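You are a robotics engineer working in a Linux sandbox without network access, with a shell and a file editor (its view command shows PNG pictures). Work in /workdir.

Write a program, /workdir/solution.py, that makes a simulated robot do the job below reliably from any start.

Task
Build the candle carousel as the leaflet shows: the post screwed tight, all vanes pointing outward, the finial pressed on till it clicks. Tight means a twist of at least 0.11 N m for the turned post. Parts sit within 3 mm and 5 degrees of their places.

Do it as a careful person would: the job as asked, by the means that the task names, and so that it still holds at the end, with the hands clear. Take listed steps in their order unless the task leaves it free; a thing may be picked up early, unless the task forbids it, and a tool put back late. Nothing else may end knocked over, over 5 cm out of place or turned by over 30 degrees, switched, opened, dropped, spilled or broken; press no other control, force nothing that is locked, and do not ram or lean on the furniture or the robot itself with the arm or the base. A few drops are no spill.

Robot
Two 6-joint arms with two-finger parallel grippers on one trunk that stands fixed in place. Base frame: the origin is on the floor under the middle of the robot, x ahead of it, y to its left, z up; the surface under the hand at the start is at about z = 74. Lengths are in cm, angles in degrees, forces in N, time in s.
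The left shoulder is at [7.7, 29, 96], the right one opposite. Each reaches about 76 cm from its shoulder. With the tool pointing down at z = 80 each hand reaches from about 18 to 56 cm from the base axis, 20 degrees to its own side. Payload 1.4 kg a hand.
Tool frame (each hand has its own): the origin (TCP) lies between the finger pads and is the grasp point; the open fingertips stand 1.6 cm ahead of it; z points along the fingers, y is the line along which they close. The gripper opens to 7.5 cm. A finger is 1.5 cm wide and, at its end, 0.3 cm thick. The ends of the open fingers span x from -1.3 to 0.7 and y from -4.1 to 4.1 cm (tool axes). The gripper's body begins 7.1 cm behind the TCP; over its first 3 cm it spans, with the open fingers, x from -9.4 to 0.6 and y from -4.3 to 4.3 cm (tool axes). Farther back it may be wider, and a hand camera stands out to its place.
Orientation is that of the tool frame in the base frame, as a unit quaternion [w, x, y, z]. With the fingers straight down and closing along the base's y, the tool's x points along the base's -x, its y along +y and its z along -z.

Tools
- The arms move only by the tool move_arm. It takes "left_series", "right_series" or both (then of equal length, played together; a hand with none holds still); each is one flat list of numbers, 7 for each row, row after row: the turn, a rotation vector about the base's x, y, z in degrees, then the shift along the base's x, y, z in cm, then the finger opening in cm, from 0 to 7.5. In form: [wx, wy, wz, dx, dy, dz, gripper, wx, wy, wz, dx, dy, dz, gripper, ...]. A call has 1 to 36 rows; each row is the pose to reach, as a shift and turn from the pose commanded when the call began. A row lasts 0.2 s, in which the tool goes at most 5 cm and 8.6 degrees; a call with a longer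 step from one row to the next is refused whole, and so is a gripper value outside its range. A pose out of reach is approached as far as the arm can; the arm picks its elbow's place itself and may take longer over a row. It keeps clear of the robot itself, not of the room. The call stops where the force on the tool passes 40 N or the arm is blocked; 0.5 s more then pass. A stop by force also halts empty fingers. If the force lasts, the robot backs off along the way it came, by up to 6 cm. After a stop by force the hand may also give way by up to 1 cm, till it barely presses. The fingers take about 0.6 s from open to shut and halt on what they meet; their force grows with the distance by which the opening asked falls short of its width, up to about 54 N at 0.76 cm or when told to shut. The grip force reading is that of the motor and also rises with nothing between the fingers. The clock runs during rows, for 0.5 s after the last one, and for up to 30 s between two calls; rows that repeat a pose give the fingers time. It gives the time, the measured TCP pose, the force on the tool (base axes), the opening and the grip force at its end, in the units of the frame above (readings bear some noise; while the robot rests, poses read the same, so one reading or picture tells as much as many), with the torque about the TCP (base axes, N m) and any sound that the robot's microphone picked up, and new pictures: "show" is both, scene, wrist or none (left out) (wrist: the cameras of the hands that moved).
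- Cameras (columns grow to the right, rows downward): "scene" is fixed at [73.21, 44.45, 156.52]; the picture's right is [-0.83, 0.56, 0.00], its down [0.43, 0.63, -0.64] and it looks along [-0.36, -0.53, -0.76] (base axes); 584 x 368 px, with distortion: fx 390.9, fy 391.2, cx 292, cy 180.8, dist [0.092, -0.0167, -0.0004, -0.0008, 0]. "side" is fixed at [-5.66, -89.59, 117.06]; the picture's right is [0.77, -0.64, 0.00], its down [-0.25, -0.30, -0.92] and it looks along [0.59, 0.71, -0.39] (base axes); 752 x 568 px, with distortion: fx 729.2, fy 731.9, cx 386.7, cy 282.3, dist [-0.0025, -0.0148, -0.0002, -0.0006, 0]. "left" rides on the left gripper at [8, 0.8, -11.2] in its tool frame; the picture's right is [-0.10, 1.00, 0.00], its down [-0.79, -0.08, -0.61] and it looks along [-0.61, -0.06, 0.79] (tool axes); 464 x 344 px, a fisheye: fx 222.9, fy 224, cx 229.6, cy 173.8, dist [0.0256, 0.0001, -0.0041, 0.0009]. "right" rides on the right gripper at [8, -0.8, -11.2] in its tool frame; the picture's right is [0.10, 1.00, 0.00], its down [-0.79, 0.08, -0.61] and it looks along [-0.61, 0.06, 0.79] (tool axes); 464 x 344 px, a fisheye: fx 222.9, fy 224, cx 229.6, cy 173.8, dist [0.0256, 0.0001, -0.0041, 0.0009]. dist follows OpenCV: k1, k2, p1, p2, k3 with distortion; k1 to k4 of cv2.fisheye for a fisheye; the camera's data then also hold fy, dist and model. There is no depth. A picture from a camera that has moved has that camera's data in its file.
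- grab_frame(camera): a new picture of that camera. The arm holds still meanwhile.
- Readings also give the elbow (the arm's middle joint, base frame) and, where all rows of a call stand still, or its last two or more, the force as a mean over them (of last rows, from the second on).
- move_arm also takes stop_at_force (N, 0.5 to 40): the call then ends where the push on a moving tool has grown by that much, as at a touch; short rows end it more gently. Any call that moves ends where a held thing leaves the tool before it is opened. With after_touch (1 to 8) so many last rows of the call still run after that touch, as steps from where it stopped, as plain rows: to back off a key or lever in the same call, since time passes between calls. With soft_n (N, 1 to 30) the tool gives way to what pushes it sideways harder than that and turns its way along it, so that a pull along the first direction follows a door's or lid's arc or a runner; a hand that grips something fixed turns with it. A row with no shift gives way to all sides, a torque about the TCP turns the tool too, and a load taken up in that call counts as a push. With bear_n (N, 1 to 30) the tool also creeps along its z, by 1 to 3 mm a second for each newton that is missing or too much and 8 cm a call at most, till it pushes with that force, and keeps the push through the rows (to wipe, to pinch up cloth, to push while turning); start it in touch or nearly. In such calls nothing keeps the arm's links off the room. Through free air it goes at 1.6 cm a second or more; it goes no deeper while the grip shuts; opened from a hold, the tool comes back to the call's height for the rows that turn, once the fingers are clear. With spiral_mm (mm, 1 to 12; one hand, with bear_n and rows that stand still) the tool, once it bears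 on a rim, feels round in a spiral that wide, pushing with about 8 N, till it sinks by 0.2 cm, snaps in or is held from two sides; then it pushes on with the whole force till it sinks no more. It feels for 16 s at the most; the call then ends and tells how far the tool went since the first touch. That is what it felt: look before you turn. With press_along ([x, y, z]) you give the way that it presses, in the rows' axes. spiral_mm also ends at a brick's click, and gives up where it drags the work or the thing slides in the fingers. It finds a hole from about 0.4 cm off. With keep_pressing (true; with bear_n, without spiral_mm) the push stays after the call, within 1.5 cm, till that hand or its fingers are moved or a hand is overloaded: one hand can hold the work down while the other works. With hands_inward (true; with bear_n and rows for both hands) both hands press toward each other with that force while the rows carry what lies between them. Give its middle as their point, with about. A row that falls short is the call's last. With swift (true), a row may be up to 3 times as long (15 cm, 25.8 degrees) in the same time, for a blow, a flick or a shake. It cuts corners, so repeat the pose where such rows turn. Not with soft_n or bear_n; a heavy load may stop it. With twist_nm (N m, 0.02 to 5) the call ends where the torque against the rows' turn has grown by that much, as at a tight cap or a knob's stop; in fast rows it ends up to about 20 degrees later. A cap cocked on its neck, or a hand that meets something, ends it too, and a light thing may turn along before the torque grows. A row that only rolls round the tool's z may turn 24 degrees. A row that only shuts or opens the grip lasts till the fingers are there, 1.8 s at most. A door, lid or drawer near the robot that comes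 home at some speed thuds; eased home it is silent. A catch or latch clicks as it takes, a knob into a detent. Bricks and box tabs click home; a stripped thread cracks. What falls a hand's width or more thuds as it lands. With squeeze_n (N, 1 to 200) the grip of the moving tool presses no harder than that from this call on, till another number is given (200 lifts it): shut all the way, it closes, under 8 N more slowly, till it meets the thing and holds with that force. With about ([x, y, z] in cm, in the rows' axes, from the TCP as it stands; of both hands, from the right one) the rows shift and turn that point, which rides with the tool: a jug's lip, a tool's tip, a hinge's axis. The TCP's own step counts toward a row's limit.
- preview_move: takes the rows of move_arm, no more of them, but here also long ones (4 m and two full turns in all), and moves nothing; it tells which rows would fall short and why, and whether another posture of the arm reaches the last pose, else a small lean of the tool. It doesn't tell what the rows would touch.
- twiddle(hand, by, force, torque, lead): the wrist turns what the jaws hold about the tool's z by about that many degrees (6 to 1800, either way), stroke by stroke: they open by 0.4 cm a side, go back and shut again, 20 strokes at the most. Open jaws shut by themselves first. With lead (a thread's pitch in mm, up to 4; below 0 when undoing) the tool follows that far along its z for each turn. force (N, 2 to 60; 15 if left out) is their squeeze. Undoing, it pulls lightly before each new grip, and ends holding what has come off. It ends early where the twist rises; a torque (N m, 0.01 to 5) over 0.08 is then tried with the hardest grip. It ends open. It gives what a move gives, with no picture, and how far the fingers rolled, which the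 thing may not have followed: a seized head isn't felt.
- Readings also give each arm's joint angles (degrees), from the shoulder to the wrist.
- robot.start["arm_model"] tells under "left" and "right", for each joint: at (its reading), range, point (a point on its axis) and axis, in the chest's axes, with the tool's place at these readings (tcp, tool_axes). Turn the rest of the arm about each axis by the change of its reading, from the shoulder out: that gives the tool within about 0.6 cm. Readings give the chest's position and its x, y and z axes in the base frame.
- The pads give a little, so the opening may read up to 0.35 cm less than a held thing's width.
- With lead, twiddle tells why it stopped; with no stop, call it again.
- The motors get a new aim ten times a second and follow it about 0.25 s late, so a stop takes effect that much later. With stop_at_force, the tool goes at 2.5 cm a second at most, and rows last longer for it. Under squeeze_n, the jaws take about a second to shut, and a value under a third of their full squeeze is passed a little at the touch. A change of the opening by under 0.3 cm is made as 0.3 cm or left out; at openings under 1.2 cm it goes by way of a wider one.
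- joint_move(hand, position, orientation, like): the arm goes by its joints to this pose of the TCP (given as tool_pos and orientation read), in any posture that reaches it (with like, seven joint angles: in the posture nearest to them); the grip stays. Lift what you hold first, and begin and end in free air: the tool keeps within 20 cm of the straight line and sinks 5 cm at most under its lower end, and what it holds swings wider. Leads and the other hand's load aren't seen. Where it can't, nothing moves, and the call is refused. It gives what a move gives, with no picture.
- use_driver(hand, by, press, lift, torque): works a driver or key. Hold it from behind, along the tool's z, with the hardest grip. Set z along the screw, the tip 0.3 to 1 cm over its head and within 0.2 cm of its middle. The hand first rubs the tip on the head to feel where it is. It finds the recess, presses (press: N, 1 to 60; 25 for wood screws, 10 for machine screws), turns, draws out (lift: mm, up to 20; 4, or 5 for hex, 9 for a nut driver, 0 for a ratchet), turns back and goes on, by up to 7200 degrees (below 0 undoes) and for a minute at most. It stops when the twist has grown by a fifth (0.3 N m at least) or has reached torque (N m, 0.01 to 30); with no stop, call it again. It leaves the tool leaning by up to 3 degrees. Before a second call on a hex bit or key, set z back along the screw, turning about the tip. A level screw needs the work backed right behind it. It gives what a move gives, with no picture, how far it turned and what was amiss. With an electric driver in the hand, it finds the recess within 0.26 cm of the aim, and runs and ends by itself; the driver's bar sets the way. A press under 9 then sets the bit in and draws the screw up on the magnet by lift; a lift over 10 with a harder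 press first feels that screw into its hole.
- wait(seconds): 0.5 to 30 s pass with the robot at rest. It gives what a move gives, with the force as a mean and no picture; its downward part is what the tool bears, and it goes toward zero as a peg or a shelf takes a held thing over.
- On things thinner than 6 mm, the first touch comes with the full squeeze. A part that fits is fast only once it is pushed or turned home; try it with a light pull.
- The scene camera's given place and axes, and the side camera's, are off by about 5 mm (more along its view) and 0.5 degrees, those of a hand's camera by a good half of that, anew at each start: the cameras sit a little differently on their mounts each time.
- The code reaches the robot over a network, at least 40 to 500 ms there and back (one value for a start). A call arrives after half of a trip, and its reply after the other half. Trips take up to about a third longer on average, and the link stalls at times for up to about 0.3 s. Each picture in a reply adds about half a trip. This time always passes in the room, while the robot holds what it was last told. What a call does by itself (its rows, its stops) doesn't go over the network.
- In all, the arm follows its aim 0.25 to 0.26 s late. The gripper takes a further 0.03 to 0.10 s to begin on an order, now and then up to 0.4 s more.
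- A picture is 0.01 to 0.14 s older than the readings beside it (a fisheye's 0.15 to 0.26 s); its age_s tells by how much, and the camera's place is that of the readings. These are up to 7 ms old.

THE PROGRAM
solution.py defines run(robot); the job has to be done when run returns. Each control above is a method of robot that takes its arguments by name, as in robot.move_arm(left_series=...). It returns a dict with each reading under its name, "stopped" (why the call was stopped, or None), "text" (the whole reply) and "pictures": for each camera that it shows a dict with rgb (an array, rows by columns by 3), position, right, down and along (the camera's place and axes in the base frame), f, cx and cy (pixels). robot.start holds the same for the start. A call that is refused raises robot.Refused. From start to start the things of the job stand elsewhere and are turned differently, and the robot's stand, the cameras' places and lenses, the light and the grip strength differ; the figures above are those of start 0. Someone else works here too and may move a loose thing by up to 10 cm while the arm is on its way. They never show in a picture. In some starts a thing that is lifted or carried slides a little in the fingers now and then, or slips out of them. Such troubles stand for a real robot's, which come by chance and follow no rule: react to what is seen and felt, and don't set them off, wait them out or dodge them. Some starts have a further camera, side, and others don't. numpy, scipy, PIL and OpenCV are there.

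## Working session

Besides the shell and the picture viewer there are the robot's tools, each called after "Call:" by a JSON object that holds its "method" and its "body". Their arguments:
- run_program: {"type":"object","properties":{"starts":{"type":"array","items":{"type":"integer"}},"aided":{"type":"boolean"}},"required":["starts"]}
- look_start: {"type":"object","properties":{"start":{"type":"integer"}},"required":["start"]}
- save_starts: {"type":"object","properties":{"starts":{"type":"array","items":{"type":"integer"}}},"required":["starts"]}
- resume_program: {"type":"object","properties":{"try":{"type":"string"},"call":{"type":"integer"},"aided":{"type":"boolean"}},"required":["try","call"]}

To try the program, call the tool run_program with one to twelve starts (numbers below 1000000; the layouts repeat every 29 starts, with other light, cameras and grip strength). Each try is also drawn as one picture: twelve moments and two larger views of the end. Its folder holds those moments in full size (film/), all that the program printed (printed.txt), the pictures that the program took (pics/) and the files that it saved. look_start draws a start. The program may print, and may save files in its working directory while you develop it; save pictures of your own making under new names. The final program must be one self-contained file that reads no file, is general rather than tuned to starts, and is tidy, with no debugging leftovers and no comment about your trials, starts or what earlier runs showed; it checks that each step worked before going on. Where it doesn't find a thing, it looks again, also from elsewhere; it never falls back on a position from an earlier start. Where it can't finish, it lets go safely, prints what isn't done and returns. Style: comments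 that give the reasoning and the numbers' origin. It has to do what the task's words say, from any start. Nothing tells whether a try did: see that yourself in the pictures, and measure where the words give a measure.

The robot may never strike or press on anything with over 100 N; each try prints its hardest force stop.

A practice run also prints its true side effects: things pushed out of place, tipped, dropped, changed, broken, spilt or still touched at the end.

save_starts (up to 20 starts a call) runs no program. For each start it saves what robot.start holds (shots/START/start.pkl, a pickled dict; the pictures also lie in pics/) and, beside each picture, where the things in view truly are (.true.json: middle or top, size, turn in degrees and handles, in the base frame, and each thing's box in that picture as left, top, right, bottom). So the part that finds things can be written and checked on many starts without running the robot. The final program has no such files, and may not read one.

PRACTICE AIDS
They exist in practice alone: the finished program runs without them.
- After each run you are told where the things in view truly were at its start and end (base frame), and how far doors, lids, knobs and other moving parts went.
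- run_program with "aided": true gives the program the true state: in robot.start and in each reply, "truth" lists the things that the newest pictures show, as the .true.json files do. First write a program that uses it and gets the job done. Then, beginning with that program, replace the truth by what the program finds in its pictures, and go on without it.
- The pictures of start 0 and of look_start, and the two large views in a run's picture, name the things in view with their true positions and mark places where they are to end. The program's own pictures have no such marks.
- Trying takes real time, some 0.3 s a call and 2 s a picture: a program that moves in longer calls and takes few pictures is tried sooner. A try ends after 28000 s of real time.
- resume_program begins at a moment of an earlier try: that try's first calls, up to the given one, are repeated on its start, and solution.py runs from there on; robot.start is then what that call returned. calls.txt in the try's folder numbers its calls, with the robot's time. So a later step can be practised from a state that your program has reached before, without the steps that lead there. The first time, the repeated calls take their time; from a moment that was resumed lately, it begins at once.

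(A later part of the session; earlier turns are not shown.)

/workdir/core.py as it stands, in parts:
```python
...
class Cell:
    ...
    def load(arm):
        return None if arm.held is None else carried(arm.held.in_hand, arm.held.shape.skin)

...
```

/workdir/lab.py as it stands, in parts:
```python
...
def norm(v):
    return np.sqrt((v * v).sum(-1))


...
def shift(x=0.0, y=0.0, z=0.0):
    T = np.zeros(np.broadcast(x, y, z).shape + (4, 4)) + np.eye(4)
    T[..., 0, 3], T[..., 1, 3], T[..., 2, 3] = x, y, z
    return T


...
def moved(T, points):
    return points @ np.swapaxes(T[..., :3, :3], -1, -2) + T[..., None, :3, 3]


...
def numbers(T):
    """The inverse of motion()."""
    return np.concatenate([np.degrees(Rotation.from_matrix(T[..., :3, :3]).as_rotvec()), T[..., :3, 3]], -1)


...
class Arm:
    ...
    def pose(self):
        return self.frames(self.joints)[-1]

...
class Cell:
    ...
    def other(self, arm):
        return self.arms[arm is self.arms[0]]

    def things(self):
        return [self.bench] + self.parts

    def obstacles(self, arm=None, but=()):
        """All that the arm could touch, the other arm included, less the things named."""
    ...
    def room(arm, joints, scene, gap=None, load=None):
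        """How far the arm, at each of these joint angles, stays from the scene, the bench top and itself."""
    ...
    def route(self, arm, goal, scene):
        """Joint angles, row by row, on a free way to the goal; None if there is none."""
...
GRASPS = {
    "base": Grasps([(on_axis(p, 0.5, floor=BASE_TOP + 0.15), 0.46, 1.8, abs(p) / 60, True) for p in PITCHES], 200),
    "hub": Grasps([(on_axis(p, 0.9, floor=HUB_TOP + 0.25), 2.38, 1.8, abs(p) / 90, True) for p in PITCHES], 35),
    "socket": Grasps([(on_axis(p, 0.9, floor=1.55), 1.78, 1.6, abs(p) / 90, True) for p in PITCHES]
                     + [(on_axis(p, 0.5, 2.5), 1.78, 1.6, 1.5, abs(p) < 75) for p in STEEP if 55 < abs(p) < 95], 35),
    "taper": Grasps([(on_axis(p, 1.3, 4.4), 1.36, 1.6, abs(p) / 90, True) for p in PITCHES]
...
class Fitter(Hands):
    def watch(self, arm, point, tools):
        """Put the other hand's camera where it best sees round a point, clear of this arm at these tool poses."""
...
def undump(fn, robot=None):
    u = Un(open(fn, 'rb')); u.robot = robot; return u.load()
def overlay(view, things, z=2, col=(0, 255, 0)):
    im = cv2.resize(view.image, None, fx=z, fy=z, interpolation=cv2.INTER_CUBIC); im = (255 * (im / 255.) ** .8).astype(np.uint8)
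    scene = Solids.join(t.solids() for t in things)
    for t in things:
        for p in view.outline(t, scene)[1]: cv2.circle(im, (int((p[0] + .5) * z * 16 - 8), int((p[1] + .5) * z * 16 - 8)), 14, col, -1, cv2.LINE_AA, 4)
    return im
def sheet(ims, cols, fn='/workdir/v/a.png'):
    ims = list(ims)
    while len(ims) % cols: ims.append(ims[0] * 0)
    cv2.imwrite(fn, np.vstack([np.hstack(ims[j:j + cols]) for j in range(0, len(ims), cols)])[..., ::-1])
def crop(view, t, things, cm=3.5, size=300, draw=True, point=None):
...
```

View /workdir/runs/022_start0/shots.png

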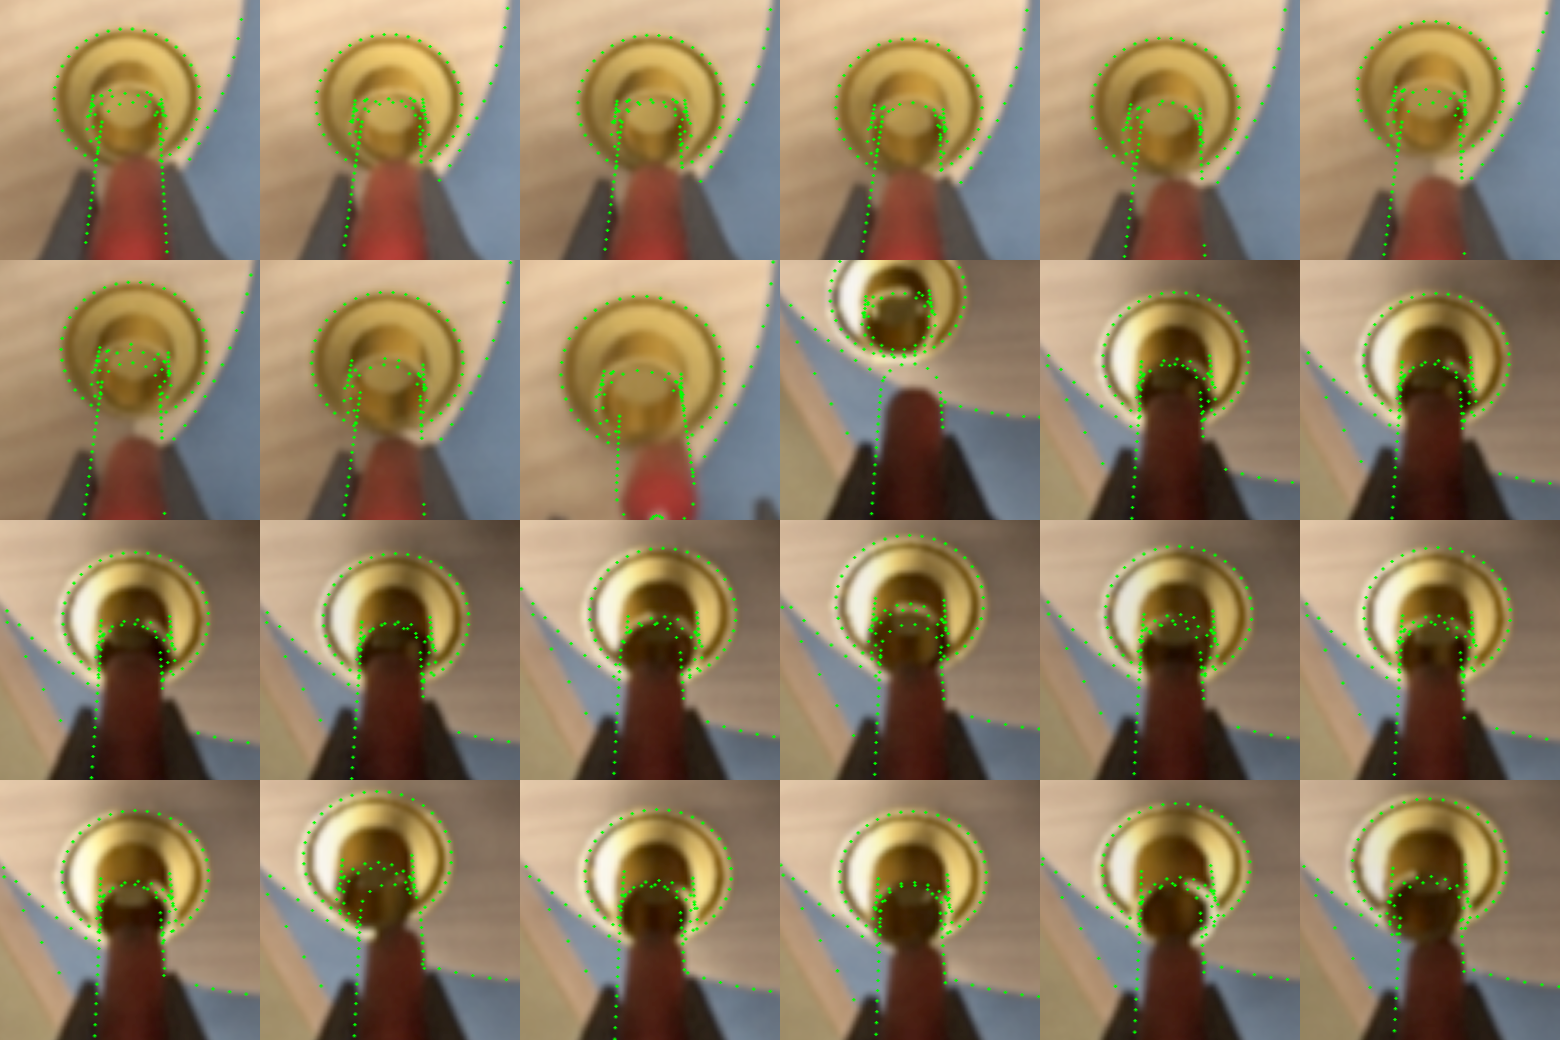

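```bash
cd /workdir && ls runs/022_start0/film | tail -4; cat > t14.py <<'EOF'
from lab import *
ims=[]
for n in ('tap1','tap2','failed'):
    c=undump(f'runs/022_start0/{n}.pkl')
    ims+=[overlay(v,c.things()) for v in c.views]
sheet([cv2.resize(i,None,fx=.8,fy=.8,interpolation=cv2.INTER_AREA) for i in ims],2)
EOF
OMP_NUM_THREADS=1 python3 t14.py
```

```text
08_1019s.png
09_1130s.png
10_1191s.png
11_1241s.png
```

View /workdir/v/a.png

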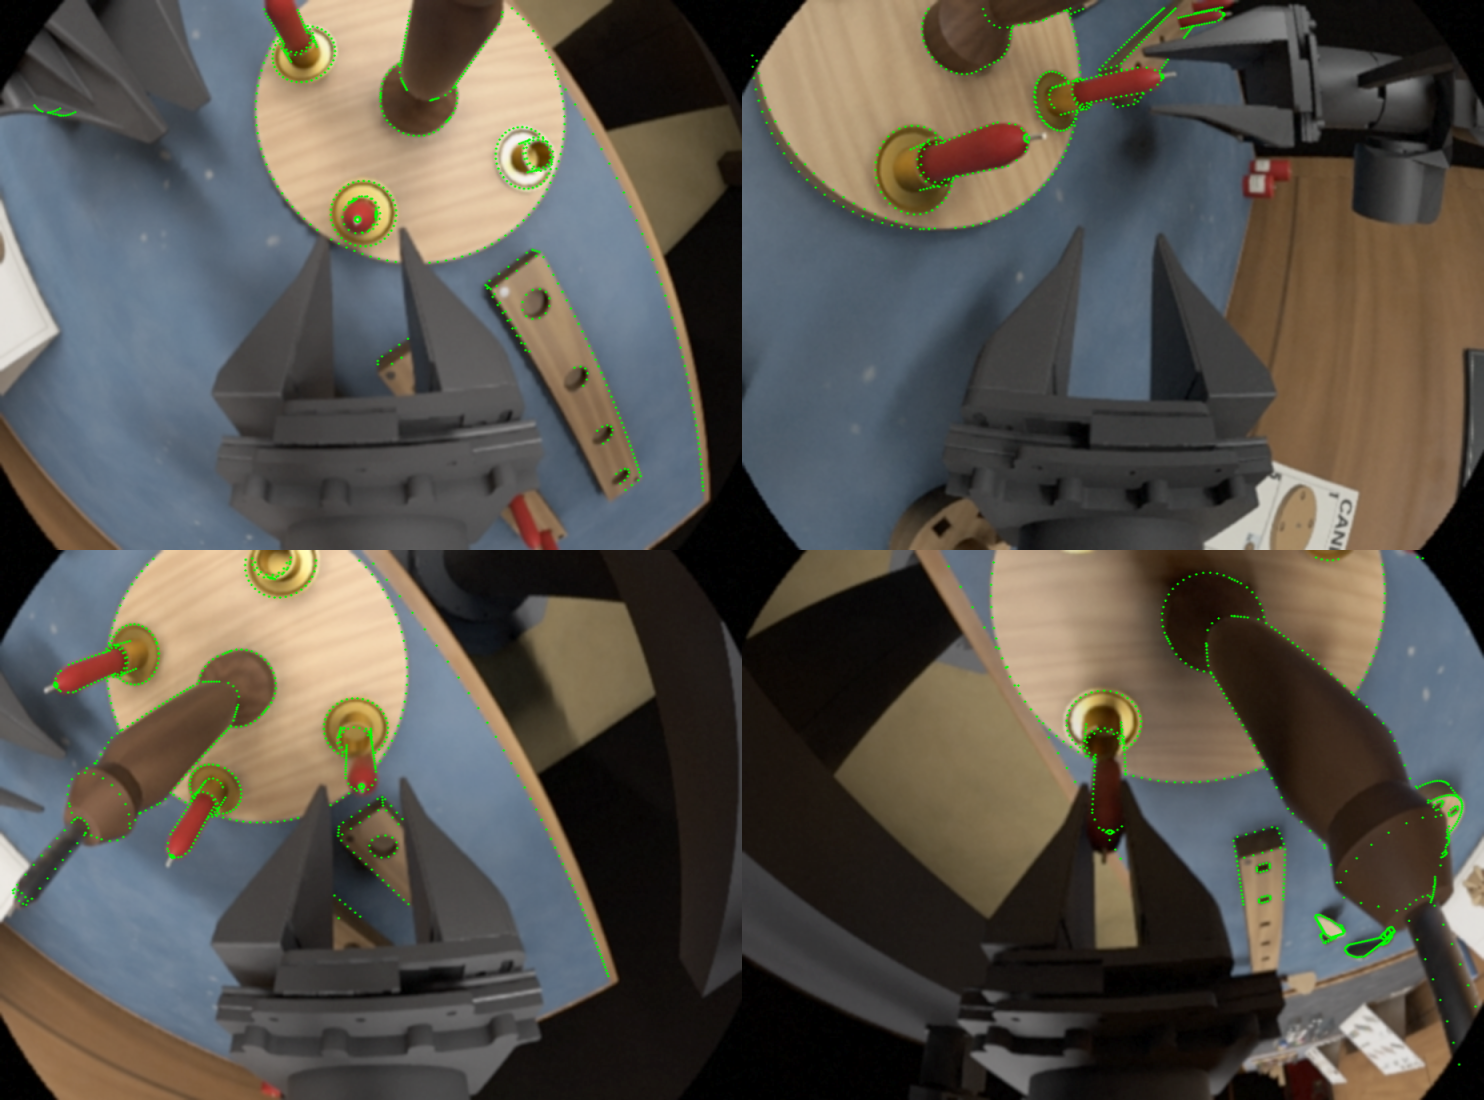

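```bash
cd /workdir && grep -n -A7 'pick taper' runs/022_start0/trace.txt | cut -c1-220 | tail -28; cat > t14.py <<'EOF'
from lab import *
c=undump('runs/022_start0/failed.pkl'); arm=c.arms[0]; other=c.arms[1]; part=arm.held
print(other.joints, c.room(other,other.joints,c.obstacles(other)))
def tr(a,g,but=()):
    r=c.route(a,g,c.obstacles(a,but)); print('travel',g,r is not None); return r is not None
c.travel=tr
host=min([t for t in c.parts if t.kind=='socket'],key=lambda t:norm(t.middle-part.middle))
tools=np.array([arm.pose,arm.pose@shift(z=-3.5)])
print(c.watch(arm,moved(host.pose,np.array([[0,0,3.25]]))[0],tools))
g=undump('runs/022_start0/got.pkl'); p=g.arms[0].held
print(numbers(p.in_hand@GRASPS['taper'].poses[g.arms[0].grasp]), numbers(part.in_hand@GRASPS['taper'].poses[g.arms[0].grasp]))
sheet([crop(g.views[0],p,g.things(),3,400),crop(g.views[0],p,g.things(),3,400,False)],2)
EOF
OMP_NUM_THREADS=1 python3 t14.py
```

```text
39-[461 244s] off [-0.1  -0.02  0.86] 0.5
--
59:[487 273s] pick taper left 3 [45.8 14.3 78. ] 24
60-[490 278s] look [('taper', (0.93), ([ 0.13,  0.26, -0.02]))]
61-[492 279s] look [('taper', (0.88), ([0.04, 0.18, 0.03]))]
62-[495 282s] closed 0.8 1.26 [-0.17 -0.05 -0.43 -0.05  0.09  0.01]
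63-[497 283s] look [('taper', (0.7), ([-0.16, -0.26, -0.07]))]
64-[497 283s] SAVED got 497
65-[502 293s] look [('taper', (0.77), ([0.21, 0.13, 0.1 ])), ('socket', (0.77), ([0.04, 0.08, 0.01])), ('base', (0.9), ([-0.01,  0.05, -0.  ]))]
66-[502 293s] off [0.14 0.19 1.11] 1.9
--
100:[550 358s] pick taper left 1 [45.8 21.5 78. ] 12
101-[552 362s] look [('taper', (0.86), ([-0.04,  0.35,  0.05]))]
102-[554 363s] look [('taper', (0.74), ([0.11, 0.15, 0.04]))]
103-[557 366s] closed 0.5 1.3 [ 0.03  0.35 -0.08  0.05  0.07  0.13]
104-[559 368s] look [('taper', (0.76), ([-0.01, -0.24, -0.05]))]
105-[559 368s] SAVED got 559
106-[561 373s] look [('taper', (0.67), ([-0.04, -0.24,  0.02])), ('socket', (0.7), ([ 0.04,  0.08, -0.01])), ('base', (0.93), ([ 0.  ,  0.04, -0.  ]))]
107-[561 373s] off [-0.03  0.22  0.97] 1.7
--
152:[611 436s] pick taper left 0 [45.8 28.7 78.1] 1
153-[613 439s] look [('taper', (0.7), ([-0.1 , -0.4 , -0.03]))]
154-[615 440s] look [('taper', (0.57), ([-0.05, -0.13,  0.01]))]
155-[618 443s] closed 0.4 1.3 [ 0.04  0.48 -0.35 -0.01  0.11  0.14]
156-[620 445s] look [('taper', (0.55), ([ 0.04, -0.18, -0.12]))]
157-[620 445s] SAVED got 620
158-[624 456s] look [('taper', (0.55), ([-0.11, -0.06,  0.22])), ('socket', (0.7), ([-0.07,  0.12, -0.02])), ('base', (0.96), ([-0.03, -0.04, -0.  ]))]
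159-[624 456s] off [-0.33  0.64  2.2 ] 1.7
[-8.45 -6.1  94.01 72.39 89.76 -0.38] 3.0
travel [  0.03  46.43  96.06  59.54  45.21 -15.25] True
[<lab.Arm object at 0x7fd085ceee40>, <lab.Arm object at 0x7fd084ed1bd0>]
[  0.75  -0.65 104.9    0.13   0.05  -0.04] [  7.56   6.2  104.69   0.13  -0.    -0.12]
```

View /workdir/v/a.png

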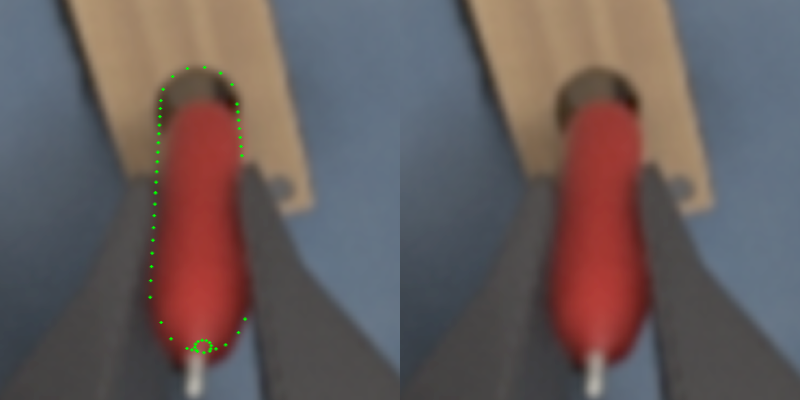

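```bash
cd /workdir && ls runs/022_start0/pics | wc -l; ls runs/022_start0/pics | head -50 | tr '\n' ' '; cat shapefit.py | head -40; python3 - <<'EOF'
import json,glob
for s in range(30):
    for f in sorted(glob.glob(f'/workdir/shots/{s}/pics/*scene.true.json'))[:1]:
        d=json.load(open(f)); d=d if isinstance(d,list) else d.get('things',d)
        print(s,[(t['tilt'],t['centre'][2]) for t in d if 'taper' in t['name']],[(t['tilt'],t['centre'][2]) for t in d if 'socket' in t['name']],[(t['tilt']) for t in d if 'hub' in t['name']])
EOF
```

```text
186
449_left.json 449_left.png 454_left.json 454_left.png 456_left.json 456_left.png 461_left.json 461_left.png 464_left.json 464_left.png 469_left.json 469_left.png 472_right.json 472_right.png 474_right.json 474_right.png 481_right.json 481_right.png 485_right.json 485_right.png 486_left.json 486_left.png 491_right.json 491_right.png 492_left.json 492_left.png 494_right.json 494_right.png 495_left.json 495_left.png 500_right.json 500_right.png 501_left.json 501_left.png 504_right.json 504_right.png 506_right.json 506_right.png 513_right.json 513_right.png 516_right.json 516_right.png 517_left.json 517_left.png 522_right.json 522_right.png 523_left.json 523_left.png 527_right.json 527_right.png from lab import *
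def score(items,shape):
    tot=n=0
    for views,t,others in items:
        t.shape=shape; scene=Solids.join([others,t.solids()])
        for v in views:
            P,uv,nn,outer=v.outline(t,scene)
            if len(P)<5: continue
            off,clear,_=v.edges(uv,nn,outer,3)
            w=20/norm(P).mean()
            tot+=w*(np.minimum(clear*2,1)*np.exp(-.5*(off/.7)**2)).mean(); n+=w
    return tot/n
def fit(items,make,p,refit,steps=(.08,.04,.02,.01),free=None):
    p=np.array(p,float)
    for st in steps:
        for rep in range(2):
            sh=make(p)
            for views,t,others in items:
                t.shape=sh; refit(views,t)
            best=score(items,sh)
            for i in free or range(len(p)):
                for d in (st,-st):
                    ok=False
                    while True:
                        q=p.copy(); q[i]+=d; sc=score(items,make(q))
                        if sc<=best+1e-4: break
                        p,best,ok=q,sc,True
                    if ok: break
        print(st,round(best,3),p,flush=True)
    return p
if __name__=='__main__':
    c1=undump('runs/012_start1/survey.pkl'); c0=undump('v/det0.pkl'); c2=undump('v/det1.pkl')
    def near(views,t,n=6):
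        vs=[v for v in views if v.colours(moved(t.pose,t.shape.marks))[1].all()]
        return sorted(vs,key=lambda v:norm(v.pose[:3,3]-t.middle))[:n]
    def local(views,t,doubt):
        adjust(views,{t:doubt},[t],[3,2],camera_doubt=np.array([.15,.15,.01,.01,.01,.01]))
    none=Solids.around()
    if sys.argv[1]=='socket':
        items=[]
0 [(0, 78.0), (0, 78.0), (0, 78.0), (0, 78.0)] [(0, 75.6), (0, 75.6), (0, 75.6), (0, 75.6)] [0]
1 [(0, 78.0), (0, 78.0), (0, 78.0), (0, 78.0)] [(0, 75.6), (6, 75.7), (0, 75.6), (0, 75.6)] [0]
2 [(0, 78.0), (0, 78.0), (0, 78.0), (0, 78.0)] [(0, 75.6), (0, 75.6), (0, 75.6), (0, 75.6)] [0]
3 [(0, 78.0), (0, 78.0), (0, 78.0), (0, 78.0)] [(0, 75.6), (0, 75.6), (0, 75.6), (0, 75.6)] [0]
4 [(0, 78.0), (0, 78.0), (0, 78.0), (0, 78.0)] [(6, 75.7), (0, 75.6), (0, 75.6), (0, 75.6)] [0]
5 [(0, 78.0), (0, 78.0), (0, 78.0), (0, 78.0)] [(0, 75.6), (0, 75.6), (0, 75.6), (0, 75.6)] [0]
6 [(0, 78.0), (0, 78.0), (0, 78.0), (0, 78.0)] [(0, 75.6), (0, 75.6), (0, 75.6), (0, 75.6)] [0]
7 [(0, 78.0), (0, 78.0), (0, 78.0), (0, 78.0)] [(0, 75.6), (0, 75.6), (0, 75.6), (0, 75.6)] [0]
8 [(0, 78.0), (0, 78.0), (0, 78.0), (0, 78.0)] [(0, 75.6), (6, 75.7), (0, 75.6), (0, 75.6)] [0]
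9 [(0, 78.0), (0, 78.0), (0, 78.0), (0, 78.0)] [(0, 75.6), (0, 75.6), (0, 75.6), (0, 75.6)] [0]
10 [(0, 78.0), (0, 78.0), (0, 78.0), (0, 78.0)] [(0, 75.6), (0, 75.6), (0, 75.6), (14, 75.8)] [0]
11 [(0, 78.0), (0, 78.0), (0, 78.0), (0, 78.0)] [(0, 75.6), (0, 75.6), (0, 75.6), (0, 75.6)] [0]
12 [(0, 78.0), (0, 78.0), (0, 78.0), (0, 78.0)] [(0, 75.6), (0, 75.6), (0, 75.6), (16, 75.8)] [0]
13 [(0, 78.0), (0, 78.0), (0, 78.0), (0, 78.0)] [(0, 75.6), (0, 75.6), (0, 75.6), (0, 75.6)] [0]
14 [(0, 78.0), (0, 78.0), (0, 78.0), (0, 78.0)] [(0, 75.6), (0, 75.6), (0, 75.6), (0, 75.6)] [0]
15 [(0, 78.0), (0, 78.0), (0, 78.0), (0, 78.0)] [(0, 75.6), (0, 75.6), (0, 75.6), (0, 75.6)] [0]
16 [(0, 78.0), (0, 78.0), (0, 78.0), (0, 78.0)] [(0, 75.6), (0, 75.6), (0, 75.6), (0, 75.6)] [0]
17 [(0, 78.0), (0, 78.0), (0, 78.0), (0, 78.0)] [(0, 75.6), (0, 75.6), (0, 75.6), (0, 75.6)] [0]
18 [(0, 78.0), (0, 78.0), (0, 78.0), (0, 78.0)] [(0, 75.6), (0, 75.6), (0, 75.6), (0, 75.6)] [0]
19 [(0, 78.0), (0, 78.0), (0, 78.0), (0, 78.0)] [(0, 75.6), (0, 75.6), (0, 75.6), (0, 75.6)] [0]
20 [(0, 78.0), (0, 78.0), (0, 78.0), (0, 78.0)] [(0, 75.6), (0, 75.6), (0, 75.6), (0, 75.6)] [0]
21 [(0, 78.0), (0, 78.0), (0, 78.0), (0, 78.0)] [(0, 75.6), (0, 75.6), (0, 75.6), (0, 75.6)] [0]
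22 [(0, 78.0), (0, 78.0), (0, 78.0), (0, 78.0)] [(0, 75.6), (0, 75.6), (0, 75.6), (0, 75.6)] [0]
23 [(0, 78.0), (0, 78.0), (0, 78.0), (0, 78.0)] [(0, 75.6), (0, 75.6), (0, 75.6), (0, 75.6)] [0]
24 [(0, 78.0), (0, 78.0), (0, 78.0), (0, 78.0)] [(0, 75.6), (0, 75.6), (0, 75.6), (0, 75.6)] [0]
25 [(0, 78.0), (0, 78.0), (0, 78.0), (0, 78.0)] [(0, 75.6), (0, 75.6), (0, 75.6), (0, 75.6)] [0]
26 [(0, 78.0), (0, 78.0), (0, 78.0), (0, 78.0)] [(0, 75.6), (0, 75.6), (0, 75.6), (0, 75.6)] [0]
27 [(0, 78.0), (0, 78.0), (0, 78.0), (0, 78.0)] [(0, 75.6), (0, 75.6), (0, 75.6), (0, 75.6)] [0]
28 [(0, 78.0), (0, 78.0), (0, 78.0), (0, 78.0)] [(0, 75.6), (0, 75.6), (0, 75.6), (0, 75.6)] [0]
29 [(0, 78.0), (0, 78.0), (0, 78.0), (0, 78.0)] [(0, 75.6), (0, 75.6), (0, 75.6), (0, 75.6)] [0]
```

```bash
cd /workdir && wc -l src/*.py dev/*.py && cat build.sh
```

```text
   194 src/10_geometry.py
   128 src/20_kinematics.py
   122 src/30_arm.py
   178 src/40_shapes.py
   258 src/50_vision.py
   214 src/55_search.py
   239 src/60_cell.py
   132 src/70_survey.py
    82 src/75_grasps.py
   217 src/80_hands.py
    41 src/85_fit.py
    38 src/90_job.py
    11 dev/a1.py
    11 dev/a2.py
    34 dev/a3.py
    18 dev/a4.py
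    32 dev/a5.py
    17 dev/a6.py
    89 dev/common.py
    31 dev/servo.py
     7 dev/survey.py
  2093 total
#!/bin/bash
# usage: build.sh [devfile]  -> core.py (all of src), solution.py (core + devfile)
cd /workdir; cat src/*.py > core.py; cp core.py solution.py
if [ -n "$1" ]; then cat dev/common.py >> solution.py; cat dev/$1.py >> solution.py; fi
python3 -c "import ast;ast.parse(open('solution.py').read())"
cat core.py dev/common.py > lab.py
```

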